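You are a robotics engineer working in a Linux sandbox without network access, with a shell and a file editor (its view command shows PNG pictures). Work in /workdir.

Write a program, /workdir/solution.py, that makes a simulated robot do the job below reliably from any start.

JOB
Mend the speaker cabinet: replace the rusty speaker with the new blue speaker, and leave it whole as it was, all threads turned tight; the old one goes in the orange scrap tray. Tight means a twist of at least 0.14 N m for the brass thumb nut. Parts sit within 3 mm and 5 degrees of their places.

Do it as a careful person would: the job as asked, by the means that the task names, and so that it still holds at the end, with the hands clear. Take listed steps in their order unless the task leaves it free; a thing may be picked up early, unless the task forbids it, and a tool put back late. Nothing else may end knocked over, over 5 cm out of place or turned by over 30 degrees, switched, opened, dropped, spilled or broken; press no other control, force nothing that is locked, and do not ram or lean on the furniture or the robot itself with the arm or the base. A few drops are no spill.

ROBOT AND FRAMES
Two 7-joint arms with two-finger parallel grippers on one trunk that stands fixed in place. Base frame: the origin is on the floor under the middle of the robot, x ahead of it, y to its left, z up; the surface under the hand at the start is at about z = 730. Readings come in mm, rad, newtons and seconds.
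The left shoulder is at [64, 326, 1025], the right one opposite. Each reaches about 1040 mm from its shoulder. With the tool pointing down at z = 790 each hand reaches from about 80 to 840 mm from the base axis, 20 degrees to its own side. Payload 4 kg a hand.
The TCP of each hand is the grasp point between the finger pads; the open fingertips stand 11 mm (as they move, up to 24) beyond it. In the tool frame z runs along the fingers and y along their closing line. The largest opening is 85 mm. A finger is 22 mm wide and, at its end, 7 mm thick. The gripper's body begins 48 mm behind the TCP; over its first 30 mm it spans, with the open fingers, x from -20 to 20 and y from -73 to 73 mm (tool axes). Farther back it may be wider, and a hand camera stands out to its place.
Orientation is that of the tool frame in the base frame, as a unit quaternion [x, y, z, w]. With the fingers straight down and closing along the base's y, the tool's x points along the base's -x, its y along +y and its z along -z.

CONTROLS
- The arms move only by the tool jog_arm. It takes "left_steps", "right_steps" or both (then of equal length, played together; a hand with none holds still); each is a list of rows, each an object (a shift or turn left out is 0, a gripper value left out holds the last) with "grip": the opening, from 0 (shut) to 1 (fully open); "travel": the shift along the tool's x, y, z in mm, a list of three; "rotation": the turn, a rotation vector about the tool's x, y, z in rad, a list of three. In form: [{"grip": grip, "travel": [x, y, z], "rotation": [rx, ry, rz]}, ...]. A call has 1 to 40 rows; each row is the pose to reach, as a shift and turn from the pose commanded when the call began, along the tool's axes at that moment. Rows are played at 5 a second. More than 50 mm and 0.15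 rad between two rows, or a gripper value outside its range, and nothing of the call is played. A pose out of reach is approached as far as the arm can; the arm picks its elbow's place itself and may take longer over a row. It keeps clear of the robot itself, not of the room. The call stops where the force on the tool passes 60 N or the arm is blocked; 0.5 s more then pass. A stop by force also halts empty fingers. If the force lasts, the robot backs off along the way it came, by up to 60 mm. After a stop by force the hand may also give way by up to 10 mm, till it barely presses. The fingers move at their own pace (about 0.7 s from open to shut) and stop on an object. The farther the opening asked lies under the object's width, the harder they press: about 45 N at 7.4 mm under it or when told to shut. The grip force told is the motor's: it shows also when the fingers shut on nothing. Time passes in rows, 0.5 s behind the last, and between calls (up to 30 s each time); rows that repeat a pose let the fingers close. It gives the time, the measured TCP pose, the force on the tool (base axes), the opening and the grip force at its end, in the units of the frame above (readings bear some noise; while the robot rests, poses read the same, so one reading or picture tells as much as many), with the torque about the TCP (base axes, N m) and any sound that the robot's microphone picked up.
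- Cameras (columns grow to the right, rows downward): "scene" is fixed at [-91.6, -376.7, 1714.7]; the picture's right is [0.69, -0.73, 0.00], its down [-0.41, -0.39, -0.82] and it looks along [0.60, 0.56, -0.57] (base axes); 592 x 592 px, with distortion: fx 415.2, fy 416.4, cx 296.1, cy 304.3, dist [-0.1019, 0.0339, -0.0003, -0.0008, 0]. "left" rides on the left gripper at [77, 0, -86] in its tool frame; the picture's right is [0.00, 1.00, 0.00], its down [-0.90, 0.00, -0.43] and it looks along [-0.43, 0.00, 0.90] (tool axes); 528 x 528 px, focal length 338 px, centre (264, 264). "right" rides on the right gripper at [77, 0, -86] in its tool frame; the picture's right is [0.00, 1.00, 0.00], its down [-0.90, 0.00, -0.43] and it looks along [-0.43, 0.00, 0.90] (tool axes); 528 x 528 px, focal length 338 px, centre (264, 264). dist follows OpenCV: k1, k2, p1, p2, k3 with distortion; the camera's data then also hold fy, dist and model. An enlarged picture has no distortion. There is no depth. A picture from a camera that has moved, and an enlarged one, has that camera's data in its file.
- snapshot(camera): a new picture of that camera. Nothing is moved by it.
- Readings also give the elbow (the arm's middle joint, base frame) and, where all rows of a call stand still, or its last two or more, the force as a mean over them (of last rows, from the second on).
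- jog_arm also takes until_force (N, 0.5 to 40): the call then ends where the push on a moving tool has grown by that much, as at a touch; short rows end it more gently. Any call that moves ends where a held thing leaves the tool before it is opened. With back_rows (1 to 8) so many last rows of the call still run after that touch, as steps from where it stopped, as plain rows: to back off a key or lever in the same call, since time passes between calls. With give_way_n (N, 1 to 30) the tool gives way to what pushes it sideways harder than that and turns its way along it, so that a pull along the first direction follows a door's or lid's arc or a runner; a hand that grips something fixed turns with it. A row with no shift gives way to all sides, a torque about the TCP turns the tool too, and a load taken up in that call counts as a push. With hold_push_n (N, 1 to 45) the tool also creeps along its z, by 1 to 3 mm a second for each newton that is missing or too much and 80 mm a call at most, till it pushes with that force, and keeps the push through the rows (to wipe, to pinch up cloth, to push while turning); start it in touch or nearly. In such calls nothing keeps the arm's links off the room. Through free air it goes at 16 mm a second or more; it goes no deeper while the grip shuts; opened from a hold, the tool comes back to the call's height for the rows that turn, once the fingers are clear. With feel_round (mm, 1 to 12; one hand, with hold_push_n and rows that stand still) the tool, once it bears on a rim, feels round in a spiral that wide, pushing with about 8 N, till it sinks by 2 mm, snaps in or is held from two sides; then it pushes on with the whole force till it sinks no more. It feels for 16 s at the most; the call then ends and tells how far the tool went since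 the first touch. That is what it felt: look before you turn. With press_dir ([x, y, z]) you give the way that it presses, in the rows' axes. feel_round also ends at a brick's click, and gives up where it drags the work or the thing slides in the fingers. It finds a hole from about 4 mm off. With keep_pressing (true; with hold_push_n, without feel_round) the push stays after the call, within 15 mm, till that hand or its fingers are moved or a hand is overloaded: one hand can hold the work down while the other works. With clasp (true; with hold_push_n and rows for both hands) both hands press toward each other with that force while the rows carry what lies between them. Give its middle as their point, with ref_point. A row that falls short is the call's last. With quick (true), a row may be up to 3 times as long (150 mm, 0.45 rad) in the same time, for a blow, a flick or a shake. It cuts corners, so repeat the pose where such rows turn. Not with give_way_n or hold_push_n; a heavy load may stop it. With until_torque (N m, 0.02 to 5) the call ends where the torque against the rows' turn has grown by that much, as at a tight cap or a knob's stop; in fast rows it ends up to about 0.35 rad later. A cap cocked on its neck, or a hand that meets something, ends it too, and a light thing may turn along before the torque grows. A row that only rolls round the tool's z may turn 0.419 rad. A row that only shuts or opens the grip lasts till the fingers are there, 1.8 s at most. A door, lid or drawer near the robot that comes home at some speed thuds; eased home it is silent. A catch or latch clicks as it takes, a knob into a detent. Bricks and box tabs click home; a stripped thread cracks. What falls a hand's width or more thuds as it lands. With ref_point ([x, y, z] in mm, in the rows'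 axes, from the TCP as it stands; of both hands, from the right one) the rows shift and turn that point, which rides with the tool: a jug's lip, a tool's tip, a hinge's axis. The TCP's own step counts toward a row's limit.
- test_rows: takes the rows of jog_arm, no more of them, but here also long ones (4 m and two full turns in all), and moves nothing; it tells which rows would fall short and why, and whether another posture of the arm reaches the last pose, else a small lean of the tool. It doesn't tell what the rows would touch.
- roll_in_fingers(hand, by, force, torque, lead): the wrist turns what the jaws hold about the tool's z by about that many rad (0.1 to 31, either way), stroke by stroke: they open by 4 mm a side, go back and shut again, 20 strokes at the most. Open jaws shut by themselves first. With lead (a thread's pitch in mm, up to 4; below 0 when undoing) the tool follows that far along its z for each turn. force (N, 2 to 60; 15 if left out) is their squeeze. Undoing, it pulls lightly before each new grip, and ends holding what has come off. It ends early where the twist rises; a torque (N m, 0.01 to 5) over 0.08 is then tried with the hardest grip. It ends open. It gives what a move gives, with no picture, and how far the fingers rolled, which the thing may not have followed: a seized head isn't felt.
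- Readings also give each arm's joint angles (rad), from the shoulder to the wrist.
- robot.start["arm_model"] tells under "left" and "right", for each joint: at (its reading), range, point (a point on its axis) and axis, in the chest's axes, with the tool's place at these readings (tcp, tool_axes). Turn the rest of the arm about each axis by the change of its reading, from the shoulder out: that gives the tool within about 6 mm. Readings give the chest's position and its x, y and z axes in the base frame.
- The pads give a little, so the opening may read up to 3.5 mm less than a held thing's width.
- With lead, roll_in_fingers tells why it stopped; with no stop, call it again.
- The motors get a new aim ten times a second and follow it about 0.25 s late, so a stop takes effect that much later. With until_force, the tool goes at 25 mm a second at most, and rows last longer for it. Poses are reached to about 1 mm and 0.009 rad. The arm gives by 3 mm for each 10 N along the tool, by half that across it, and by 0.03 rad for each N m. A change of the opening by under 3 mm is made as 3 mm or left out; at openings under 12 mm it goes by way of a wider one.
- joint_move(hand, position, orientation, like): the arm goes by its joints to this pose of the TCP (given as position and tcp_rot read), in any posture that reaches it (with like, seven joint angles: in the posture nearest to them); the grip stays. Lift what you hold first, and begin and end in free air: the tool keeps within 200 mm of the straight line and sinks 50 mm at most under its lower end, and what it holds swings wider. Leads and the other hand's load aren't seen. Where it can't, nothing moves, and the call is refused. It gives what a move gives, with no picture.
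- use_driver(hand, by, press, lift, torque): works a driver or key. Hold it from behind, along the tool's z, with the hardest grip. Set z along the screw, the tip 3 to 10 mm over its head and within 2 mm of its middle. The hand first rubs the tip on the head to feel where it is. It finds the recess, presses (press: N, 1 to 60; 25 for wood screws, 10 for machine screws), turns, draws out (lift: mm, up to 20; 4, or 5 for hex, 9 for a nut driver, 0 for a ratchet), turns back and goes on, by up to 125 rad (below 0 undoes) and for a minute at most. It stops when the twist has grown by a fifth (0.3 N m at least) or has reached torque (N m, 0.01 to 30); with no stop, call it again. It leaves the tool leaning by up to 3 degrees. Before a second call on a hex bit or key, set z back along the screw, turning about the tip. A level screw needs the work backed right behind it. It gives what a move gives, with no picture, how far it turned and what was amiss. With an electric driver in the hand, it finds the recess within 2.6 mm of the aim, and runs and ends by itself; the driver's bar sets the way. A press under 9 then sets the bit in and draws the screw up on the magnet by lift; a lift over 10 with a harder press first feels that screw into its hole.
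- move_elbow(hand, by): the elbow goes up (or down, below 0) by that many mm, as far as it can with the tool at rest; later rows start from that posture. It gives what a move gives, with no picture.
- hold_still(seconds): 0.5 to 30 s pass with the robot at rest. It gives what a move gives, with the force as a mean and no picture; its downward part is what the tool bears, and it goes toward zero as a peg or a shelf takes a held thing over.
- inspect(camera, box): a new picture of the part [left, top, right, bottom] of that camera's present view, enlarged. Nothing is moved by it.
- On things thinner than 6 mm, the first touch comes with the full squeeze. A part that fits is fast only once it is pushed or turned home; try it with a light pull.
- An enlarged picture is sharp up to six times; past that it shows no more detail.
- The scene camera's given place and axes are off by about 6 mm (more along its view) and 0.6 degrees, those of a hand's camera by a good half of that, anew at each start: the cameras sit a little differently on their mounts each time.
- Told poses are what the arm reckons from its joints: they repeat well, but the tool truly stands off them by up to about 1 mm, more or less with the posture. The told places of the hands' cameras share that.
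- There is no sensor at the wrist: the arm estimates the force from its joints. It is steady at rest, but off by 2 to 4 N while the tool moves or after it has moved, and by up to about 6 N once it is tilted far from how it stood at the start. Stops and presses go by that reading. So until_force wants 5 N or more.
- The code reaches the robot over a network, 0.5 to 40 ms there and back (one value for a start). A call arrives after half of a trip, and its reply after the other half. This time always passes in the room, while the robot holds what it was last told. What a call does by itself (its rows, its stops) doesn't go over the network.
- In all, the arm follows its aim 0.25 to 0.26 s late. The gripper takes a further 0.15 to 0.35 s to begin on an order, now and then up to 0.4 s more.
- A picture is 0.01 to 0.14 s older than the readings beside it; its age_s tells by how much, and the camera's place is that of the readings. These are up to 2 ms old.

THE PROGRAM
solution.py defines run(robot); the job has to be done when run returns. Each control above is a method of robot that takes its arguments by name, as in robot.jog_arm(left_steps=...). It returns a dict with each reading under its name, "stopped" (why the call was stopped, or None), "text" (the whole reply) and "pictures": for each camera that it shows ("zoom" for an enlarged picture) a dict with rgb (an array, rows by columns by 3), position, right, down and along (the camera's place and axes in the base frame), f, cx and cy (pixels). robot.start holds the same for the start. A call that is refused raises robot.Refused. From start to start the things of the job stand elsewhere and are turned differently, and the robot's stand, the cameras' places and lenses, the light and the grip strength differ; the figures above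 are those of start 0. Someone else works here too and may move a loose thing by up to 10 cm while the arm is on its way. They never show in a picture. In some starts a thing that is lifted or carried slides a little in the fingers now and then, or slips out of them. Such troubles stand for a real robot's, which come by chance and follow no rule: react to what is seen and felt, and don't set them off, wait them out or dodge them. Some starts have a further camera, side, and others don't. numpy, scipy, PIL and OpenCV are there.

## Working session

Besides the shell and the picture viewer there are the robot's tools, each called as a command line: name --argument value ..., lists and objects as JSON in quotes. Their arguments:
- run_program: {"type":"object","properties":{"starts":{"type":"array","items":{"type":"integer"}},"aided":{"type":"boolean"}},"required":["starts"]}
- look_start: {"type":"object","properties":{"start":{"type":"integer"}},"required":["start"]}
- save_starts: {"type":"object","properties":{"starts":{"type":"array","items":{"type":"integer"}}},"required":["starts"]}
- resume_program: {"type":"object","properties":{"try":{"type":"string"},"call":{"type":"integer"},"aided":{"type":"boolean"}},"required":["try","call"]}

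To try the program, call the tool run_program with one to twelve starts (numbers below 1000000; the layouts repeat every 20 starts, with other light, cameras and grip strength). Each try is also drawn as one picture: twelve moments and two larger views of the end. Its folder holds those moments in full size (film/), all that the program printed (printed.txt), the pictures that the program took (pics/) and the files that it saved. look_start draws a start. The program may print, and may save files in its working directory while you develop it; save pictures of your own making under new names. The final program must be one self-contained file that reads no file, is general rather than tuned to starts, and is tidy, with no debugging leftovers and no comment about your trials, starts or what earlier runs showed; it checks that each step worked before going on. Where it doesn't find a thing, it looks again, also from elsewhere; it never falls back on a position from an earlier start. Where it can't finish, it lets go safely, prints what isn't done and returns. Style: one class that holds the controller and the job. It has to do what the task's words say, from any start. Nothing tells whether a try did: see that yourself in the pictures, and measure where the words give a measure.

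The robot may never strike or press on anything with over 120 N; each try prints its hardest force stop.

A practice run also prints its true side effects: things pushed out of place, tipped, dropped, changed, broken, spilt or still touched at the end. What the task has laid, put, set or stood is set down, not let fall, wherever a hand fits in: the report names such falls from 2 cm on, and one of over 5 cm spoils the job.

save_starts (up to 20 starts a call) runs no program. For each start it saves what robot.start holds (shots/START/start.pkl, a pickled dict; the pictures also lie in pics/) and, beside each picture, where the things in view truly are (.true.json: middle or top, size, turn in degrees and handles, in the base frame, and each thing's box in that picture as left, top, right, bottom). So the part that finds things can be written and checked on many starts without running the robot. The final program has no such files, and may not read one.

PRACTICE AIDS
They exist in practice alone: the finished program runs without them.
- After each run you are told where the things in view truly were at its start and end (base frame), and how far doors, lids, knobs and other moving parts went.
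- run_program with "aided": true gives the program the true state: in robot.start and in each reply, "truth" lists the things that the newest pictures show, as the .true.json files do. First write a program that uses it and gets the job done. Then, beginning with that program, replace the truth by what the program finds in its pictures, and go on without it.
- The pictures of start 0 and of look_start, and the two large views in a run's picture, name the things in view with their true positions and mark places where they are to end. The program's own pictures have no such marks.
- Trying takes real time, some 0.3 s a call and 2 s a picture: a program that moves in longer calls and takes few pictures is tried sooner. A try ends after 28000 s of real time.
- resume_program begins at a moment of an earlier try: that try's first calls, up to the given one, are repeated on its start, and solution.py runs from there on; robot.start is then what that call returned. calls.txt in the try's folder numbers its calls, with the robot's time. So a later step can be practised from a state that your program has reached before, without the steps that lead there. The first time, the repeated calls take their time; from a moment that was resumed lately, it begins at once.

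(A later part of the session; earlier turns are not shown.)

View /workdir/start0/pics/000_scene.png

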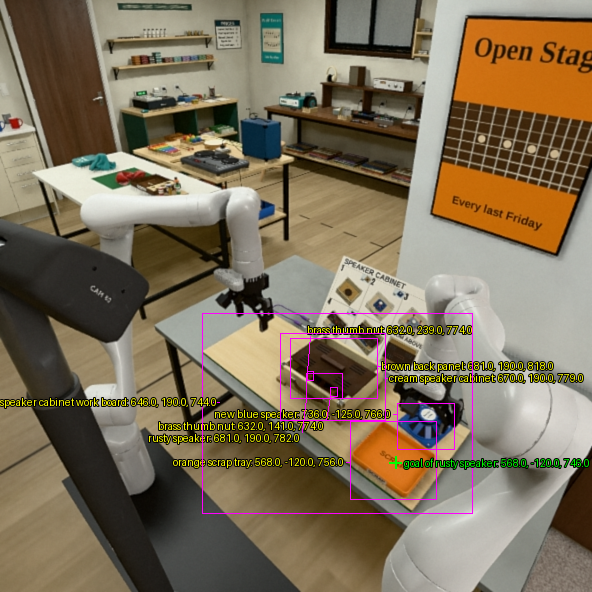

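```bash
cd /workdir/dev; ls; wc -l p*.py; cat p0_head.py p1_see.py
```

```text
an.py
build.py
core.py
dd.py
dims.py
dims2.py
dims3.py
ds.py
h_big.py
h_nook.py
h_nut.py
h_pan.py
h_pop.py
h_pull.py
h_stuck.py
mounts.pkl
off.py
old_p0.py
old_p1.py
p0_head.py
p1_see.py
p2_move.py
p3_job.py
rp.py
sol_013.py
sol_015.py
sol_020.py
sol_028.py
sub.py
t1.py
t10.py
t11.py
t12.py
t13.py
t14.py
t15.py
t16.py
t17.py
t18.py
t19.py
t2.py
t20.py
t21.py
t22.py
t3.py
t4.py
t5.py
t6.py
t7.py
t8.py
t9.py
wrap.py
  203 p0_head.py
  363 p1_see.py
  320 p2_move.py
  317 p3_job.py
 1203 total
"""Mend the speaker cabinet: swap the rusty speaker for the blue one.

Lengths are in mm and angles in degrees, in the robot's base frame. A pose is a
pair (point, rotation matrix). Things are found by matching their outlines in
the pictures of the hand cameras. Every step of the job begins with a look and
is repeated until that look shows it done. A setback is a RuntimeError.
"""
from functools import partial
from itertools import product
from types import SimpleNamespace

import cv2
import numpy as np
from numpy.lib.stride_tricks import sliding_window_view
from numpy.linalg import norm
from scipy.spatial.transform import Rotation

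UP = np.array([0.0, 0.0, 1.0])
LEVEL = np.eye(3)

# The robot. Each hand is given with the side of the trunk that it is on.
HANDS = {"left": 1, "right": -1}
OPEN = 85
PAD = 16.5                  # from the TCP to where the pads take a nut's head
WRIST = 309.5               # from the TCP back to the wrist
REACH = (330, 720)          # of the wrist from the shoulder, with some to spare
ROLL = 145                  # of the wrist, to either side
CAMERA = np.array([77, 0, -86])
SIGHT = np.array([-0.43, 0, 0.903])

# The cabinet. Its origin is the middle of its floor, where the speaker sits.
TABLE, BOARD, FLANGE, STUD, SEAT, RIM = -28, -16, 4, 16, 16, 59
STUDS = 49.0 * np.array([(-1, 1, 0), (1, -1, 0), (1, 1, 0), (-1, -1, 0)])
LEAD = 0.8                  # of the thread, for each turn
THREAD = 4.7                # how far a nut runs from its start to its seat
TIGHT = 0.3                 # N m

# Colour weights that fall across an edge, along its outward normal.
LIGHT = np.ones(3) / 3
BLUE = np.array([-1.0, 0.0, 1.0])
ORANGE = np.array([1.0, -0.5, -0.5])

# Which of x, y, z and the turns about them a fit may change; x is the fingers' closing line.
SLIDE, FLAT, UPRIGHT, FREE = (0, 2), (0, 1, 5), (0, 1, 2, 5), (0, 1, 2, 3, 4, 5)


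def turn(vector):
    """The rotation matrix of a rotation vector in radians."""
    return Rotation.from_rotvec(vector).as_matrix()


def spin(angle):
    """A turn about the upright axis."""
    return turn(np.radians(angle) * UP)


def facing(azimuth, tilt, sway=0):
    """The tool's axes: fingers down, the camera toward azimuth and the fingertips tilted that way."""
    return Rotation.from_euler("ZYX", [azimuth, -tilt, sway + 180], degrees=True).as_matrix()


def top_hold(height, azimuth, tilt):
    """The tool over the origin, with its fingertips reaching down to about a height."""
    tool = facing(azimuth, tilt)
    return (height - 10 * tool[2, 2] + 11 * tool[2, 0]) * UP - 10 * tool[:, 2], tool


def wrap(angle, period=360):
    return (angle + period / 2) % period - period / 2


def yaw_of(rotation):
    return np.degrees(np.arctan2(rotation[1, 0] - rotation[0, 1], rotation[0, 0] + rotation[1, 1]))


def lean_of(rotation):
    return np.degrees(np.arccos(np.clip(rotation[2, 2], -1, 1)))


def azimuth_of(vector):
    return np.degrees(np.arctan2(vector[1], vector[0]))


def compose(frame, pose):
    """A pose given in a frame, as seen from outside of it."""
    return frame[0] + frame[1] @ pose[0], frame[1] @ pose[1]


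def invert(pose):
    return -pose[0] @ pose[1], pose[1].T


def raised(pose, height):
    return pose[0] + height * UP, pose[1]


def along_sight(eye, points, z):
    """Where the lines from an eye down through some points reach a height."""
    return eye + (points - eye) * ((z - eye[2]) / np.minimum(points[..., 2:] - eye[2], -1))


def lattice(*axes):
    return np.array(list(product(*axes)), float)


def circle(radius, z=0, x=0, y=0, count=40):
    """Points of a level circle, with their outward normals and tangents."""
    angles = np.arange(count) * 2 * np.pi / count
    out = np.c_[np.cos(angles), np.sin(angles), np.zeros(count)]
    return np.stack([out * radius + [x, y, z], out, np.cross(out, UP)], 1)


def rectangle(half_x, half_y, z=0, x=0, y=0, corner=1.5, step=5):
    """The same for the straight sides of a level rectangle."""
    edge = []
    for out, half, length in ((LEVEL[0], half_x, half_y), (LEVEL[1], half_y, half_x)):
        along = np.cross(out, UP)
        places = np.linspace(corner - length, length - corner, max(2, int(2 * length / step)))
        edge += [(side * half * out + s * along + [x, y, z], side * out, along) for s in places for side in (1, -1)]
    return np.array(edge)


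def flanks(eye, radius, heights, x=0, y=0):
    """The same for the two sides of an upright cylinder seen from eye."""
    offset = eye[:2] - [x, y]
    spread = np.degrees(np.arccos(radius / max(norm(offset), radius)))
    outs = [spin(azimuth_of(offset) + side * spread)[:, 0] for side in (1, -1)]
    return np.array([(radius * out + [x, y, z], out, UP) for out in outs for z in heights])


def block(half_x, half_y, top, x=0, y=0, corner=0):
    """A solid that reaches up to a level top."""
    return x, y, half_x, half_y, corner, top


def disc(radius, top, x=0, y=0):
    return block(radius, radius, top, x, y, radius)


def walls(half_x, half_y, top, thickness):
    half = thickness / 2
    return ([block(half, half_y, top, x=side * (half_x - half)) for side in (1, -1)]
            + [block(half_x, half, top, y=side * (half_y - half)) for side in (1, -1)])


class SpeakerSwap:
    """The controller and the job."""

    def __init__(self, robot):
        start = robot.start
        self.robot, self.state, self.sounds = robot, dict(start), ""
        self.hand = self.aim = self.load = None
        self.table, self.passes = 730, 0
        self.mounts = {hand: np.zeros(6) for hand in HANDS}
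        self.offsets = {hand: np.zeros(3) for hand in HANDS}
        self.first_views = {hand: self.view_from(start["pictures"][hand], hand) for hand in HANDS}
        self.shoulders = {hand: np.array(start["arm_model"][hand]["point"][0]) * [1, 1, 0] + start["chest position"]
                          for hand in HANDS}

        self.cabinet = self.thing(
            "the cabinet", self.baffle_outline, radius=90,
            solids=[block(165, 425, BOARD, -35), block(112, 125, 0), block(11, 60, 45, -121),
                    *walls(111, 125, RIM, 11.5), *(disc(2.5, STUD, x, y) for x, y, _ in STUDS),
                    *(block(17, 19, 0, x, y) for x, y in product((108, -108), (120, -120)))])
        self.tray = self.thing(
            "the scrap tray", self.tray_outline, radius=125, level=27, cell=2.5, match=0.4,
            solids=[block(77, 87, 4), *walls(77, 87, 28, 4)],
            colour=lambda r, g, b: (g < 0.68 * r) & (b < 0.6 * g),
            stances=[(0, spin(yaw)) for yaw in range(-90, 90, 4)])
        speaker = partial(
            self.thing, outline=self.speaker_outline, radius=95, level=14, weight=3.5,
            solids=[block(62, 62, FLANGE, corner=14), disc(48, 11), disc(42, 18), disc(35, 24), disc(27.5, 48)],
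            stances=[(0, spin(yaw)) for yaw in range(0, 90, 5)], turns=(0, 90, 180, 270), opening=80,
            holds=[top_hold(33, azimuth, tilt) for azimuth in range(0, 360, 10) for tilt in (0, 15, 25, 35, 45)])
        self.rusty = speaker("the rusty speaker", colour=lambda r, g, b: (g < 0.8 * r) - 2.0 * (b > 1.4 * r))
        self.blue = speaker("the new speaker", colour=lambda r, g, b: (b > 1.4 * r) - 0.5 * (g < 0.7 * r))
        self.panel = self.thing(
            "the back panel", self.panel_outline, radius=125, bottom=-14, weight=2, match=0.45,
            solids=[block(65, 125, 0), block(9, 43, 16)],
            colour=lambda r, g, b: (g < 0.9 * r) & (g < 120),
            stances=[(rise, spin(yaw)) for rise in (14, RIM - TABLE) for yaw in range(-90, 90, 3)], turns=[0],
            opening=38, holds=[top_hold(6, azimuth, tilt) for azimuth in (90, -90) for tilt in (0, 15, 30, 45)])
        self.nuts = [self.thing(
            f"nut {number}", self.nut_outline, radius=20, cell=1, bottom=-12, match=0.5, solids=[disc(12, 12)],
            colour=lambda r, g, b: 0.1 * (r > b) + 0.9 * ((b < 0.4 * g) & (g > 0.58 * r)),
            stances=[(12, LEVEL), (12, facing(0, 0))]
            + [(10, facing(yaw, tilt)) for tilt in (45, 90, 135) for yaw in range(0, 360, 20)],
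            stud=stud, tight=False) for number, stud in enumerate(STUDS, 1)]
        self.things = [self.cabinet, self.tray, self.rusty, self.blue, self.panel, *self.nuts]

    @staticmethod
    def thing(name, outline, solids=(), level=0, cell=2, bottom=0, weight=0, match=0.55, **traits):
        """The record of a thing.

        Its outline lies within radius, about level above its origin. It is searched for in
        steps of cell, in each of its stances (rise, rotation) and, after a fall, its tumbles.
        It counts as seen where the share match of its outline shows. Its holds are poses of
        the tool in its own frame. While it is held, grasp is its pose in the tool.
        """
        return SimpleNamespace(name=name, outline=outline, solids=np.array(solids, float), level=level, cell=cell,
                               bottom=bottom, weight=weight, match=match, pose=None, grasp=None, taken_at=None,
                               tumbles=[], doubted=False, stuck=False, **traits)

    # ------------------------------------------------------------ outlines
    # Each gives a list of (edge, colour) in the thing's own frame, as seen from
    # eye. With colour None any change of colour counts as the edge.

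    SLOTS = np.vstack([rectangle(2.5, 25, 0, x, y) for x in (-50, -39, -28, 28, 39, 50) for y in (-70, 70)])
    SPOKES = np.array([[[32 + 13 * f, 8.1 * side, 22.2 - 10 * f], [0, side, 0], [13, 0, -10]] @ spin(angle).T
                       for angle in range(0, 360, 45) for side in (1, -1) for f in np.linspace(0, 1, 4)])
    HOLES = np.vstack([circle(3.2, FLANGE, x, y, 12) for x, y, _ in STUDS])
    SQUARE = rectangle(62, 62, FLANGE, corner=16)
    BRIM = rectangle(77.5, 87.5, 27, corner=16)
    RING = circle(1, count=32)

    def panel_outline(self, eye):
        """The vent slots; the origin is the middle of the plate's top."""
        return [(self.SLOTS, BLUE)]

    def tray_outline(self, eye):
        """The rim; the origin is under the middle of the floor."""
        return [(self.BRIM, ORANGE)]

    def speaker_outline(self, eye):
        """Flange, holes, spokes and label; the origin is under the flange."""
        def faces(edge):
            return ((eye - edge[:, 0]) * edge[:, 1]).sum(1) > 0

        def unhidden(edge):
            points = edge[:, 0]
            clear = np.ones(len(edge), bool)
            for z, radius in ((20, 42), (32, 29), (48, 29)):
                crossing = along_sight(eye, points, z)
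                clear &= (points[:, 2] > z - 9) | (norm(crossing[:, :2], axis=1) > radius)
            return edge[clear]

        flange = self.SQUARE.copy()
        flange[faces(flange), 0, 2] = 0
        return [(unhidden(np.vstack([flange, self.HOLES[faces(self.HOLES)]])), None),
                (np.vstack([unhidden(self.SPOKES), circle(21.15, 48)]), LIGHT)]

    def stud_edge(self, eye, x=0, y=0):
        tip = circle(2, STUD, x, y, 24)
        behind = tip[:, 1, :2] @ (eye[:2] - [x, y]) < -0.3 * norm(eye[:2] - [x, y])
        return np.vstack([flanks(eye, 2.5, np.linspace(6, 14, 6), x, y), tip[behind]])

    def stud_outline(self, eye):
        """One stud in front of the blue flange; the origin is its foot."""
        return [(self.stud_edge(eye), -BLUE)]

    def baffle_outline(self, eye):
        """The bare opening and its studs; the origin is the opening's middle."""
        return [(circle(51.8), -LIGHT), (np.vstack([self.stud_edge(eye, x, y) for x, y, _ in STUDS]), BLUE)]

    def nut_outline(self, eye):
        """Contour and bore; the origin is the nut's middle, z points to its head."""
        parts, facing, aside = [], self.RING[:, 1] @ eye > 10, norm(eye[:2])
        for radius, z, cap in ((9.45, 12, 1), (9.9, 1, -1), (6.2, -11.9, -1)):
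            rim = self.RING[facing != (cap * (eye[2] - z) > 0)]
            rim[:, 0] = radius * rim[:, 0] + z * UP
            rim[:, 1] += cap * UP
            parts.append(rim)
        if aside > 40:
            parts += [flanks(eye, 10, np.linspace(2, 10, 5)), flanks(eye, 6.2, np.linspace(-10.5, -1.5, 5))]
        edge = np.vstack(parts)
        sight = eye - edge[:, 0]
        line = edge[:, :1] + np.arange(-24, 25, 1.5)[:, None] * (sight / norm(sight, axis=1)[:, None])[:, None]
        inside = (norm(line[..., :2], axis=2) < np.where(line[..., 2] > 1.2, 9.2, 5.5)) & (abs(line[..., 2]) < 11.7)
        outline = [(edge[~inside.any(1)], None)]
        if abs(eye[2]) > 0.3 * aside:
            outline.append((circle(2.77, np.copysign(12, eye[2]), count=20), -LIGHT))
        return outline

    def fixings_outline(self, eye):
        """All four nuts in their seats; the origin is the cabinet's."""
        return [(edge + [seat, 0 * UP, 0 * UP], colour)
                for seat in STUDS + SEAT * UP for edge, colour in self.nut_outline(eye - seat)]

    # -------------------------------------------------------------- seeing

    def view_from(self, picture, hand):
        tcp, tool = self.pose(hand)
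        axes = Rotation.from_matrix(np.c_[picture["right"], picture["down"], picture["along"]]).as_matrix()
        return SimpleNamespace(hand=hand, rgb=cv2.GaussianBlur(np.float32(picture["rgb"]), (0, 0), 0.7),
                               focal=picture["f"], centre=np.array([picture["cx"], picture["cy"]]) - 0.5,
                               eye=picture["position"] + self.offsets[hand], axes=axes, tcp=tcp, tool=tool,
                               width=self.width(hand))

    def picture(self, point, radius):
        """An enlarged view of what lies within radius of a point, taken at rest."""
        self.call("hold_still", seconds=0.5)
        first = self.first_views[self.hand]
        point = compose(compose((first.tcp, first.tool), invert(self.pose())), (point, LEVEL))[0]
        size = len(first.rgb)
        half = int(np.clip(first.focal * radius / norm(point - first.eye), size / 12, size / 2))
        column, row = (int(value) for value in np.clip(self.project(first, point), half, size - half))
        reply = self.call("inspect", camera=self.hand, box=[column - half, row - half, column + half, row + half])
        return self.view_from(reply["pictures"]["zoom"], self.hand)

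    def camera(self, view, mount=None):
        """Place and axes of the camera of a view, corrected for how it sits on its mount."""
        mount = self.mounts[view.hand] if mount is None else mount
< truncated lines 361-364 >
...)
        local = (points - eye) @ axes
        return view.centre + view.focal * local[..., :2] / np.maximum(local[..., 2:], 1)

    def visible(self, view, points):
        """Which points lie inside the picture and are not behind the fingers."""
        pixels = self.project(view, points)
        seen = ((pixels > 3) & (pixels < len(view.rgb) - 4)).all(-1)
        eye = (self.camera(view)[0] - view.tcp) @ view.tool
        sight = (points - view.tcp) @ view.tool - eye
        tip = self.fingertip(view.width)
        for x in (13, 4, -4, -13):
            share = (x - eye[0]) / np.minimum(sight[..., 0], -1e-6)
            y = abs(eye[1] + share * sight[..., 1]) - view.width / 2
            z = eye[2] + share * sight[..., 2]
            seen &= (share > 1.05) | (z > tip + 4) | ((y < -2.5) & (z > -42)) | (y > 15 + 0.8 * (tip - z))
        return seen

    @staticmethod
    def fingertip(width):
        """How far the fingertips stand beyond the TCP at an opening."""
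        return 24 - 13 * (width / OPEN) ** 2.5

    @staticmethod
    def sample(image, pixels):
        pixels = pixels.astype(np.float32)
        return cv2.remap(image, pixels[..., 0], pixels[..., 1], cv2.INTER_LINEAR, borderMode=cv2.BORDER_REPLICATE)

    def trace(self, view, edge, colour, span):
        """Look across an edge, span to either side, for where the picture shows it.

        Returns the pixels, the edge's normals in mm per pixel and where an edge was found.
        """
        pixels = self.project(view, edge[:, 0])
        out, along = (self.project(view, edge[:, 0] + 0.05 * edge[:, k]) - pixels for k in (1, 2))
        along /= norm(along, axis=1)[:, None] + 1e-12
        across = along[:, ::-1] * [1, -1]
        across *= np.sign((across * out).sum(1))[:, None]
        scale = (edge[:, 0] - view.eye) @ view.axes[:, 2] / view.focal
        reach = max(2.5, span / np.median(scale))
        step = max(0.5, reach / 24)
        offsets = np.arange(-np.ceil(reach / step) - 2, np.ceil(reach / step) + 3) * step
        line = pixels[:, None] + offsets[:, None] * across[:, None]
        rgb = sum(self.sample(view.rgb, line + k * along[:, None]) for k in (-1, 0, 1)) / 3
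        change = rgb[:, :-4] + rgb[:, 1:-3] - rgb[:, 3:-1] - rgb[:, 4:]
        fall = norm(change, axis=2) if colour is None else change @ colour
        offsets = offsets[2:-2]
        best = np.clip(np.argmax(fall * (1 - 0.4 * (offsets / reach) ** 2), 1), 1, len(offsets) - 2)
        before, peak, after = (fall[np.arange(len(fall)), best + k] for k in (-1, 0, 1))
        bend = np.minimum(2 * (before + after) - 4 * peak, -1e-6)
        shift = offsets[best] + step * np.clip((before - after) / bend, -1, 1)
        clear = (peak >= np.maximum(before, after)) & (peak > (15 if colour is None else 5))
        return pixels + shift[:, None] * across, across * scale[:, None], clear

    def fit(self, views, outline, pose, free, spans=(2.5, 1.5, 1, 0.7), calibrate=False):
        """Refine a pose until the outline lies on the edges in the views.

        Returns the pose and the share of the outline that matches. With calibrate,
        the camera's seat on its mount is refined along with it.
        """
        (point, rotation), hand, axes = pose, self.hand, spin(azimuth_of(views[0].tool[:, 1]))
        free = list(free) + list(range(6, 12)) * calibrate
        nudge = np.repeat([1e-2, 1e-4] * 2, 3)
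        prior = np.diag(np.repeat([0.1, 10, 0.3, 100], 3)[free] ** 2)
        for span in spans:
            found, shown, whole = [], 0, 0
            for view in views:
                for edge, colour in outline((self.camera(view)[0] - point) @ rotation):
                    placed = edge @ rotation.T
                    placed[:, 0] += point
                    seen = self.visible(view, placed[:, 0])
                    shown, whole = shown + seen.sum(), whole + len(edge)
                    if seen.any():
                        pixels, normals, good = self.trace(view, placed[seen], colour, span)
                        found.append((view, placed[seen][good, 0] - point, pixels[good], normals[good]))
            if shown < 0.2 * whole or not shown:
                return pose, 0.0

            def misfit(x):
                moved, turned, mount = point + axes @ x[:3], turn(axes @ x[3:6]), self.mounts[hand] + x[6:]
                return np.concatenate([((self.project(v, moved + arms @ turned.T, mount) - at) * n).sum(1)
                                       for v, arms, at, n in found])

            x = np.zeros(12)
            errors = misfit(x)
            slopes = np.stack([(misfit(np.diag(nudge)[k]) - errors) / nudge[k] for k in free], 1)
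            for width in (0.5, 0.5, 0.35, 0.25, 0.25, 0.25):
                weighted = slopes.T / (1 + (errors / (span * width)) ** 2) ** 2
                x[free] -= np.linalg.solve(weighted @ slopes + prior, weighted @ errors + prior @ x[free])
                errors = misfit(x)
            point, rotation = point + axes @ x[:3], turn(axes @ x[3:6]) @ rotation
            self.mounts[hand] = self.mounts[hand] + x[6:]
        return (point, rotation), (abs(errors) < 0.7 * span).sum() / shown

    def survey(self, view, thing, grid):
        """A view mapped onto a level grid: the directions of its edges, and how much it has of a thing's colour.

        A direction is a complex number of twice its angle, so that it has no sign.
        """
        eye = self.camera(view)[0]
        blur = max(0.3, 0.45 * thing.cell * view.focal / norm(grid.mean((0, 1)) - eye))
        flat = self.sample(cv2.GaussianBlur(view.rgb, (0, 0), blur), self.project(view, grid))
        seen = self.visible(view, grid)
        dx, dy = (cv2.Sobel(np.sqrt(flat + 8), -1, k, 1 - k, scale=1 / 8) for k in (0, 1))
        edges = ((dx + 1j * dy) ** 2).sum(2) / ((dx * dx + dy * dy).sum(2) + 0.04) * seen
        edges = cv2.GaussianBlur(np.dstack([edges.real, edges.imag]), (0, 0), 0.7) @ np.array([1, 1j])
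        colour = np.float32(thing.colour(*np.moveaxis(flat + 4, -1, 0)) * seen)
        colour = cv2.blur(colour, (int(0.7 * thing.radius / thing.cell),) * 2)
        for twin in self.twins(thing):
            colour[norm(grid - along_sight(eye, twin, grid[0, 0, 2]), axis=2) < 12] = -5
        return edges.astype(np.complex64), colour

    def twins(self, thing):
        """The places of the other things that look like this one."""
        return [other.pose[0] for other in self.nuts if thing in self.nuts and other.pose and other is not thing]

    def search(self, view, thing, around, reach):
        """Scores and poses within reach of a point at which the view shows a thing's outline, best first.

        Tile by tile, the outline of each way that the thing may stand is slid over a map of the view's edges.
        """
        eye, cell, level = self.camera(view)[0], thing.cell, around[2] + thing.level
        slack = min(15, int(np.ceil(reach / cell)))
        tile = 2 * slack + 1
        rings = int(np.ceil((reach / cell - slack) / tile - 1e-6))
        half = rings * tile + slack + int(thing.radius / cell)
        grid = np.stack(np.mgrid[-half:half + 1, -half:half + 1, :1], -1)[:, :, 0] * cell + [*around[:2], level]
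        edges, colour = self.survey(view, thing, grid)
        windows, matches = sliding_window_view(edges, (tile, tile)), []

        def standing(spot, height):
            return along_sight(eye, spot, height + thing.level) - thing.level * UP

        for i, j in product(half + tile * np.arange(-rings, rings + 1), repeat=2):
            area = np.s_[i - slack:i + slack + 1, j - slack:j + slack + 1]
            if colour[area].max() < 0.05:
                continue
            support, best = self.support(thing, eye, grid[i, j]), []
            for rise, rotation in thing.stances + thing.tumbles:
                point = standing(grid[i, j], support + rise)
                edge = np.vstack([edge for edge, _ in thing.outline((eye - point) @ rotation)]) @ rotation.T
                places, ahead = (along_sight(eye, point + edge[:, 0] + step * edge[:, 2], level) for step in (0, 0.05))
                along = (ahead - places)[:, :2] @ [1, 1j]
                normals = -np.conj(along / (abs(along) + 1e-12)).astype(np.complex64) ** 2
                cells = np.clip(np.rint((places - grid[slack, slack])[:, :2] / cell).astype(int), 0, len(windows) - 1)
                score = np.tensordot(normals, windows[tuple(cells.T)], 1).real / len(edge) + 0.2 * colour[area]
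                best.append((score.max(), grid[area].reshape(-1, 3)[score.argmax()], rise, rotation))
            for score, spot, rise, rotation in sorted(best, key=lambda match: -match[0])[:4]:
                matches.append((score, (standing(spot, self.support(thing, eye, spot) + rise), rotation)))
        return sorted(matches, key=lambda match: -match[0])

    # ------------------------------------------------------------- finding

    def views(self, point, radius, sights):
        """Views of a place, one for each (distance, least tilt), from free sides that lie far apart."""
        target, eyes = point.copy(), []
        target[2] = max(point[2], self.ground(point, self.obstacles()))
        for distance, least in sights:
            present, options = self.coordinates(self.aim)[3], []
            for azimuth, tilt, farther in product(self.azimuths(point, 0, 20), range(least, 50, 10), (0, 30, 60)):
                tool = facing(azimuth, tilt)
                eye = target - (distance + farther) * tool @ SIGHT
                apart = min((norm(eye - other) for other in eyes), default=0)
                cost = 1.5 * tilt + 2 * farther + 0.1 * abs(azimuth - present) - apart
                options.append((cost, eye, (eye - tool @ CAMERA, tool)))
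            lines = np.linspace(target, [eye for _, eye, _ in options], 50)[2:25]
            hidden = (lines[..., 2] < self.ground(lines, self.obstacles(), 6)).sum(0)
            for choice in np.argsort([cost for cost, _, _ in options] + 100 * hidden):
                _, eye, pose = options[choice]
                if self.fits(raised(pose, -12), OPEN, 10):
                    eyes.append(eye)
                    self.travel(pose, OPEN)
                    yield self.picture(point, radius)
                    break

    def sightings(self, thing, around, sights):
        """Close views of a place, each with the poses of a thing that match it best."""
        views = self.views(around + thing.level * UP, thing.radius + 15, sights)
        found = [(view, self.search(view, thing, around, 15 * thing.cell)) for view in views]
        return [(view, [pose for _, pose in matches]) for view, matches in found if matches]

    def calibrate(self, thing, around):
        """Learn how the camera sits on its mount from all sides of a thing; tells whether it is there.

        If the other hand has measured the thing, this one's readings are shifted to agree with it.
        """
        self.mounts[self.hand] = np.zeros(6)
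        found = self.sightings(thing, around, ((250, 25), (200, 0), (190, 0), (160, 0), (190, 0), (220, 0), (180, 25)))
        if len(found) < 4:
            return False
        views = [view for view, _ in found]
        points = [self.fit([view], thing.outline, poses[0], UPRIGHT)[0][0] for view, poses in found]
        pose = thing.pose or (np.mean(points, 0), found[0][1][0][1])
        self.mounts[self.hand][:3] = np.median([(pose[0] - point) @ view.axes for view, point in zip(views, points)], 0)
        pose, share = self.fit(views, thing.outline, pose, (0, 1, 2) if thing.pose else UPRIGHT, (4, 3, 2, 1, 1), True)
        if share > thing.match:
            thing.pose = thing.pose or pose
            self.offsets[self.hand] += thing.pose[0] - pose[0]
            self.aim = self.pose()
        else:
            self.mounts[self.hand] = np.zeros(6)
        return share > thing.match

    def measure(self, thing, around):
        """Look closely at a place from two sides; tells whether a thing is there, and notes its pose."""
        found = self.sightings(thing, around, [(155 + thing.radius / 2, 0)] * 2)
        if len(found) < 2:
            return False
        weight, moment = 0.02 * LEVEL, 0.02 * around
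        for view, poses in found:
            ray = poses[0][0] - self.camera(view)[0]
            across = LEVEL - np.outer(ray, ray) / (ray @ ray)
            weight, moment = weight + across, moment + across @ poses[0][0]
        crossing = np.linalg.solve(weight, moment)
        views = [view for view, _ in found]
        spans = (12, 9, 6, 4) * bool(thing.tumbles) + (3, 2, 1.2, 0.8)
        fits = [self.fit(views, thing.outline, (point, rotation), FREE, spans)
                for _, poses in found for own, rotation in poses for point in (own, crossing)]
        pose, share = max(fits, key=lambda fit: fit[1])
        seen = share > thing.match and all(norm(pose[0] - twin) > 12 for twin in self.twins(thing))
        if seen:
            thing.pose = pose
        return seen

    def refine(self, thing, free=FLAT, spans=(3, 2, 1.2, 0.8)):
        """Correct a thing's pose from where the hand is; tells whether it shows there."""
        view = self.picture(thing.pose[0] + thing.level * UP, thing.radius + 8)
        pose, share = self.fit([view], thing.outline, thing.pose, free, spans)
        if share > thing.match:
            thing.pose = pose
        return share > thing.match

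    def locate(self, thing, hint=None, confirm=None):
        """Find a thing: where it was last, then ever farther round that place or the hint."""
        confirm = confirm or self.measure
        if thing.pose:
            hint = thing.pose[0]
            if confirm(thing, hint):
                return
        middle = self.cabinet.pose[0] if self.cabinet.pose else hint
        areas = sorted(middle + lattice((0, -200, 200), range(-400, 401, 200), [0]), key=lambda area: norm(area - hint))
        for area in [hint, *areas]:
            tried, sights = [], [(210 + thing.radius + 20 * (self.passes % 3), tilt) for tilt in (25, 5, 15, 5)]
            for view in self.views(area, 400, sights if area is hint else sights[:2]):
                chances = 2
                for score, (point, _) in self.search(view, thing, area, 135):
                    if score > 0.48 and chances and all(norm(point - other) > 16 for other in tried):
                        if confirm(thing, point):
                            return
                        tried.append(point)
                        chances -= 1
        raise LookupError(f"{thing.name} is nowhere to be seen")

    def register(self, outline):
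        """Measure where the cabinet stands by an outline inside it; tells whether that shows."""
        views = list(self.views(self.cabinet.pose[0], self.cabinet.radius, [(200, 0)] * 2))
        pose, share = self.fit(views, outline, self.cabinet.pose, FLAT, (3, 2, 1.2, 0.8))
        if share > 0.45:
            self.cabinet.pose = pose
        return share > 0.45
```

```bash
cd /workdir/dev; cat p2_move.py; cat build.py
```

```text
    # ---------------------------------------------------------------- room

    def obstacles(self, without=None):
        return [thing for thing in self.things if thing.pose and thing is not without and thing is not self.load]

    def ground(self, points, things, margin=0):
        """The height of the table, or of the things that come within a margin of each point."""
        heights = np.full(points.shape[:-1], float(self.table))
        for thing in things:
            point, rotation = thing.pose
            local = (points[..., None, :2] - point[:2]) @ spin(yaw_of(rotation))[:2, :2]
            places, halves, corners, tops = np.split(thing.solids, (2, 4, 5), 1)
            gaps = norm(np.maximum(abs(local - places) - halves + corners, 0), axis=-1) - corners[:, 0]
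            tops = point[2] + tops[:, 0] * abs(rotation[2, 2]) + halves @ abs(rotation[2, :2]) * (lean_of(rotation) > 3)
            heights = np.maximum(heights, np.where(gaps <= margin, tops, 0).max(-1))
        return heights

    def support(self, thing, eye, point):
        """The height on which a thing rests that is seen from eye in line with a point."""
        below = [other for other in self.things[:self.things.index(thing)] if other.pose and other not in self.nuts]
        heights = self.table + np.arange(120, -3, -3)
        line = along_sight(eye, point, heights[:, None] + thing.stances[0][0] + thing.level)
        patch = thing.radius / 8 * lattice((-1, 0, 1), (-1, 0, 1), [0])
        grounds = np.sort(self.ground(line[:, None] + patch, below))[:, 3]
        return grounds[max(np.argmax(grounds >= heights) - 1, 0)]

    def hull(self, width):
        """Points all over the fingers, the gripper and its camera, in the tool frame."""
        tip, parts = self.fingertip(width), [lattice(np.linspace(55, 105, 5), (-25, -12, 0, 12, 25), (-72, -105))]
        for back, half, thick in ((0, 11, 8), (9, 11, 8), (18, 11, 10), (30, 12, 18), (42, 14, 27), (54, 20, 35)):
            across = width / 2 + np.linspace(0, thick, 4)
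            parts.append(lattice(np.linspace(-half, half, 5), np.r_[across, -across], [tip - back]))
        for z, half_x, half_y in ((-48, 20, 73), (-78, 38, 73), (-130, 46, 46), (-190, 46, 46), (-250, 46, 46)):
            parts.append(lattice(np.linspace(-half_x, half_x, 5), np.linspace(-half_y, half_y, 11), [z]))
        return np.vstack(parts)

    def bearing(self, point):
        return azimuth_of(point - self.shoulders[self.hand])

    def azimuths(self, point, first, step=10):
        """The ways that the tool can face at a point, those near the first one first."""
        return sorted(self.bearing(point) + np.arange(-140, 141, step), key=lambda azimuth: abs(wrap(azimuth - first)))

    def stretch(self, pose):
        return norm(pose[0] - WRIST * pose[1][:, 2] - self.shoulders[self.hand])

    def reaches(self, pose):
        azimuth, tilt = self.coordinates(pose)[3:5]
        roll = abs(azimuth - self.bearing(pose[0]))
        return REACH[0] < self.stretch(pose) < REACH[1] and roll < ROLL + 3 and (tilt < 50 or roll > 40)

    def fits(self, pose, width, margin, without=None):
        """Whether the arm reaches a pose, with the hand clear of all things and of the leaflet behind them."""
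        if not self.reaches(pose):
            return False
        points = pose[0] + self.hull(width) @ pose[1].T
        if self.cabinet.pose:
            x, y, z = self.in_cabinet(points).T
            if ((abs(y) < 200) & (x > 160 + 0.3 * z)).any():
                return False
        return (points[:, 2] > self.ground(points, self.obstacles(without), margin) + 1.5).all()

    def in_cabinet(self, points):
        """Points in the cabinet's frame."""
        return (points - self.cabinet.pose[0]) @ self.cabinet.pose[1]

    def at_cabinet(self, *point):
        """The pose at a point of the cabinet's frame."""
        return compose(self.cabinet.pose, (np.array(point, float), LEVEL))

    # -------------------------------------------------------------- moving

    def call(self, control, **arguments):
        reply = getattr(self.robot, control)(**arguments)
        self.state.update(reply)
        self.sounds += str(reply.get("heard", ""))
        return reply

    def pose(self, hand=None):
        hand = hand or self.hand
        point = self.state[f"{hand}_position"] + self.offsets[hand]
        return point, Rotation.from_quat(self.state[f"{hand}_tcp_rot"]).as_matrix()

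    def width(self, hand=None):
        return self.state[f"{hand or self.hand}_grip_width"]

    def burden(self):
        """The downward force on the tool."""
        return -self.state[f"{self.hand}_ft_force"][2]

    def coordinates(self, pose):
        """A pose as six numbers that run evenly along a move: the place of the pads and the angles of facing."""
        point, tool = pose
        azimuth, pitch, roll = Rotation.from_matrix(tool).as_euler("ZYX", degrees=True)
        bearing = self.bearing(point)
        return np.r_[point + PAD * tool[:, 2], bearing + wrap(azimuth - bearing), -pitch, wrap(roll - 180)]

    def pose_at(self, coordinates):
        """The pose for six such numbers, drawn back as far as it is out of reach."""
        tool = facing(*coordinates[3:])
        point = coordinates[:3] - PAD * tool[:, 2]
        excess = max(0, self.stretch((point, tool)) - REACH[1] - 8)
        return point - excess * spin(self.bearing(point))[:, 0], tool

    def play(self, rows, goal, **options):
        """Play rows that lead to a goal; returns why they were stopped, if they were."""
        reply = self.call("jog_arm", **{f"{self.hand}_steps": rows}, **options)
        stopped = reply["stopped"] or ("fell short" if "out of reach" in reply["text"] else None)
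        self.aim = self.pose() if stopped else goal
        if self.load and self.width() < 8:
            thing, self.load = self.load, None
            self.fall(thing, compose(self.pose(), thing.grasp))
            raise RuntimeError(f"{thing.name} slipped out of the fingers")
        return stopped

    def fall(self, thing, pose):
        """Note how a thing may lie that fell from a pose: on the highest ground near by, or leaning on that."""
        point, yaw, rise = pose[0], yaw_of(pose[1]), thing.stances[0][0]
        thing.pose = np.r_[point[:2], self.ground(point, self.obstacles(thing), thing.radius - 20) + rise], spin(yaw)
        if thing.weight:
            leans = [lean for lean in lattice(range(-48, 49, 12), range(-48, 49, 12), [0]) if norm(lean) < 52]
            thing.tumbles = [(rise + height, turn(np.radians(lean)) @ spin(yaw + twist))
                             for height, lean, twist in product((0, 20, 40, 60), leans, range(-14, 15, 7))]

    def move(self, goal, stride=40, until_force=None):
        """Take the tool straight to a goal; tells whether it got there without the touch that until_force asks for."""
        options = {"until_force": until_force} if until_force else {}
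        for _ in range(8):
            origin, start = invert(self.aim), self.coordinates(self.aim)
            way = self.coordinates(goal) - start
            rolling = norm(np.r_[way[:2], way[4:], start[4:]]) < 1e-4
            count = 1 + int(max(norm(way[:3]) / stride, norm(way[3:]) / (23 if rolling else 7.5)))
            played, rows = min(count, 40 if rolling or norm(way[3:]) < 150 else 20), []
            for share in np.arange(1, played + 1) / count:
                pose = self.pose_at(start + share * way)
                shift, rotation = compose(origin, pose)
                vector = -np.radians(share * way[3]) * UP if rolling else Rotation.from_matrix(rotation).as_rotvec()
                rows.append({"travel": shift.tolist(), "rotation": vector.tolist()})
            stopped = self.play(rows, pose, **options)
            if not stopped and played == count:
                return True
            if stopped and "left the tool" not in stopped:
                if until_force:
                    return False
                break
        raise RuntimeError("the arm was stopped on its way")

    def trim(self):
        """In free air, let the next move make up for half of what the tool is off its aim."""
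        self.aim = self.pose_at((self.coordinates(self.aim) + self.coordinates(self.pose())) / 2)

    def descend(self, goal, stride=7, force=8):
        """Go down to a goal where nothing should be in the way."""
        self.trim()
        if not any(self.move(goal, stride, until_force=force) for _ in range(2)):
            raise RuntimeError("the hand met something on its way down")

    def travel(self, goal, width=None):
        """Go to a goal, just high enough over everything on the way, and set the opening while up there."""
        widths = [self.width()] if width is None else np.linspace(self.width(), width, 4)
        hull = np.vstack([self.hull(opening) for opening in widths])
        if self.load:
            _, _, half_x, half_y, _, top = self.load.solids[0]
            body = lattice(np.linspace(-half_x, half_x, 7), np.linspace(-half_y, half_y, 7), (self.load.bottom, top))
            hull = np.vstack([hull, self.load.grasp[0] + body @ self.load.grasp[1].T])
        start, end = self.coordinates(self.aim), self.coordinates(goal)
        level = 0
        for coordinates in np.linspace(start, end, 3 + int(norm(end - start) / 15)):
            point, tool = self.pose_at(coordinates)
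            points = point + hull @ tool.T
            level = max(level, coordinates[2] + 9 + (self.ground(points, self.obstacles(), 9) - points[:, 2]).max())
        if level > start[2] + 1:
            self.move(raised(self.aim, level - start[2]))
        if width is not None:
            self.grip(width)
        self.trim()
        if level > end[2] + 1:
            self.move(raised(goal, level - end[2]))
            self.descend(goal, stride=20, force=15)
        else:
            self.move(goal)

    def grip(self, width):
        if abs(self.width() - width) > 2 or width < OPEN:
            self.play([{"grip": min(width / OPEN, 1)}], self.aim)

    def withdraw(self, point):
        """Swing the arm in its plain posture to a point on its own side, given for the left one."""
        point = np.array(point) * [1, HANDS[self.hand], 1]
        orientation = Rotation.from_matrix(facing(self.bearing(point), 0)).as_quat()
        self.call("joint_move", hand=self.hand, position=point.tolist(), orientation=orientation.tolist(),
                  like=[0, 0.3, 0, 1.2, 0, 1.6, 0])
        self.aim = self.pose()

    def retreat(self):
        """Take the hand up and back from the work."""
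        point = np.array([520, 220 * HANDS[self.hand], 1000])
        self.travel((point, facing(self.bearing(point), 0)))

    def use(self, hand):
        """Make a hand the working one, with the other out of its way."""
        if hand != self.hand:
            if self.hand:
                self.retreat()
            self.hand = next(other for other in HANDS if other != hand)
            self.withdraw((330, 540, 1080))
            self.hand = hand
            self.withdraw((520, 220, 1040))

    def use_nearer_hand(self, *things):
        self.use(min(HANDS, key=lambda hand: max(norm(thing.pose[0] - self.shoulders[hand]) for thing in things)))

    # ------------------------------------------------------------ handling

    def take(self, thing, hold, opening):
        """Pick a thing up with the tool at the pose hold."""
        self.travel(raised(hold, 35), opening)
        hold = compose(invert(thing.pose), hold)
        thing.doubted = not self.refine(thing) and not thing.doubted
        if thing.doubted:
            raise RuntimeError(f"{thing.name} is no longer where it was")
        self.descend(compose(thing.pose, hold))
        self.lift(thing)

    def fetch(self, thing, goal):
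        """Pick a large thing up by a hold with which it can be set down at a goal; returns its pose there.

        An upright hold is best, unless the thing has stuck: the arm pulls harder where it is less stretched.
        """
        options, swing = [], (0, 50, -50)[self.passes % 3]
        for hold, twist in product(thing.holds, thing.turns):
            place = goal[0], goal[1] @ spin(twist)
            ends = compose(thing.pose, hold), compose(place, hold)
            if all(self.reaches(raised(end, 70)) for end in ends):
                roll = max(abs(self.coordinates(end)[3] - self.bearing(end[0]) - swing) for end in ends)
                strain = 3 * self.stretch(ends[0]) if thing.stuck else -15 * lean_of(hold[1])
                options.append((roll + strain + 6 * abs(self.coordinates(ends[0])[5]), ends[0], place))
        for _, hold, place in sorted(options, key=lambda option: option[0]):
            if self.fits(hold, thing.opening, 3, thing):
                self.take(thing, hold, thing.opening)
                return place
        raise RuntimeError(f"{thing.name} is out of reach")

    def lift(self, thing):
        """Shut the fingers on a thing and draw it out of its place, if nothing else comes along."""
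        bare, start = self.burden(), self.aim
        self.grip(0)
        if self.width() < 8:
            raise RuntimeError(f"the fingers missed {thing.name}")
        point, rotation = compose(invert(self.pose()), thing.pose)
        self.load, thing.grasp, thing.taken_at, thing.tumbles = thing, (point * [1, 0, 1], rotation), start, []
        self.move(raised(start, 18), stride=2.5)
        thing.stuck = self.burden() - bare > thing.weight + 7
        if thing.stuck:
            self.move(start, stride=2.5)
            self.release(0)
            raise RuntimeError(f"{thing.name} sticks")

    def tool_for(self, place):
        """The pose of the tool that has the load at a place."""
        return compose(place, invert(self.load.grasp))

    def check_load(self):
        """Measure how the load sits in the fingers. A light one may slide down in them, but does not swing."""
        thing = self.load
        thing.pose = compose(self.pose(), thing.grasp)
        if not self.refine(thing, FREE if thing.weight else SLIDE, (5, 3.5, 2.5, 1.5, 1, 0.7)) and thing.weight:
            raise RuntimeError(f"{thing.name} has shifted in the fingers")
        thing.grasp = compose(invert(self.pose()), thing.pose)

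    def lower(self, goal):
        """Go down until something is touched; returns by how much the tool stopped short of the goal."""
        for force in (5, 5, 6, 8):
            self.move(raised(goal, -6), stride=2, until_force=force)
            short = self.pose()[0][2] - goal[0][2]
            if short < 2:
                break
        return short

    def press(self, force, **options):
        """Push straight down with a force for a moment."""
        self.play([{}] * 6, self.aim, hold_push_n=force, press_dir=(-UP @ self.aim[1]).tolist(), **options)
        self.aim = self.pose()

    def insert(self, place, depth):
        """Bring the load, which hovers over its place, down into it from depth above."""
        for _ in range(3):
            self.check_load()
            goal = self.tool_for(place)
            self.trim()
            self.move(raised(goal, depth + 4), stride=12)
            if self.lower(goal) > 2.5:
                self.press(8, feel_round=3)
            if self.pose()[0][2] < goal[0][2] + 2.5:
                return
            self.move(raised(self.aim, depth + 10), stride=5)
        raise RuntimeError(f"{self.load.name} does not go into its place")

    def release(self, rise=35):
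        thing, self.load = self.load, None
        thing.pose = compose(self.pose(), thing.grasp)
        self.grip(self.width() + 12)
        if rise:
            self.move(raised(self.aim, rise))

    def put_down(self, goal):
        """Set the load down with the tool at about a goal, and let go of it."""
        self.travel(raised(goal, 14))
        self.lower(goal)
        self.release()

    def recover(self):
        """Put back what the hand holds, and go clear of the work."""
        if self.load:
            self.put_down(self.load.taken_at)
        self.grip(self.width() + 12)
        self.move(raised(self.aim, 40))
        self.retreat()
        self.withdraw((520, 220, 1040))

"build.py [final] [last=N] [hooks=file] [resume=run:step]"
import sys,pickle,zlib,base64
D='/workdir/dev/'; o=dict((a.split('=')+[1])[:2] for a in sys.argv[1:])
s=''.join(open(D+f).read() for f in ('p0_head.py','p1_see.py','p2_move.py','p3_job.py'))
if 'final' not in o:
    res=''
    if 'resume' in o:
        run,step=o['resume'].split(':'); m=pickle.load(open(f'/workdir/runs/{run}/meta.pkl','rb'))['marks'][int(step)]
        res=base64.b64encode(zlib.compress(pickle.dumps(m))).decode(); print('resume at call',m['call'])
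    hooks=open(D+o['hooks']).read() if 'hooks' in o else 'Job = Dev\n'
    s+=open(D+'wrap.py').read().replace('#HOOKS',hooks)+f"LAST={o.get('last',99)}\nRESUME={res!r}\n"
compile(s,'solution.py','exec'); open('/workdir/solution.py','w').write(s); print(len(s.split('\n')),'lines')
```

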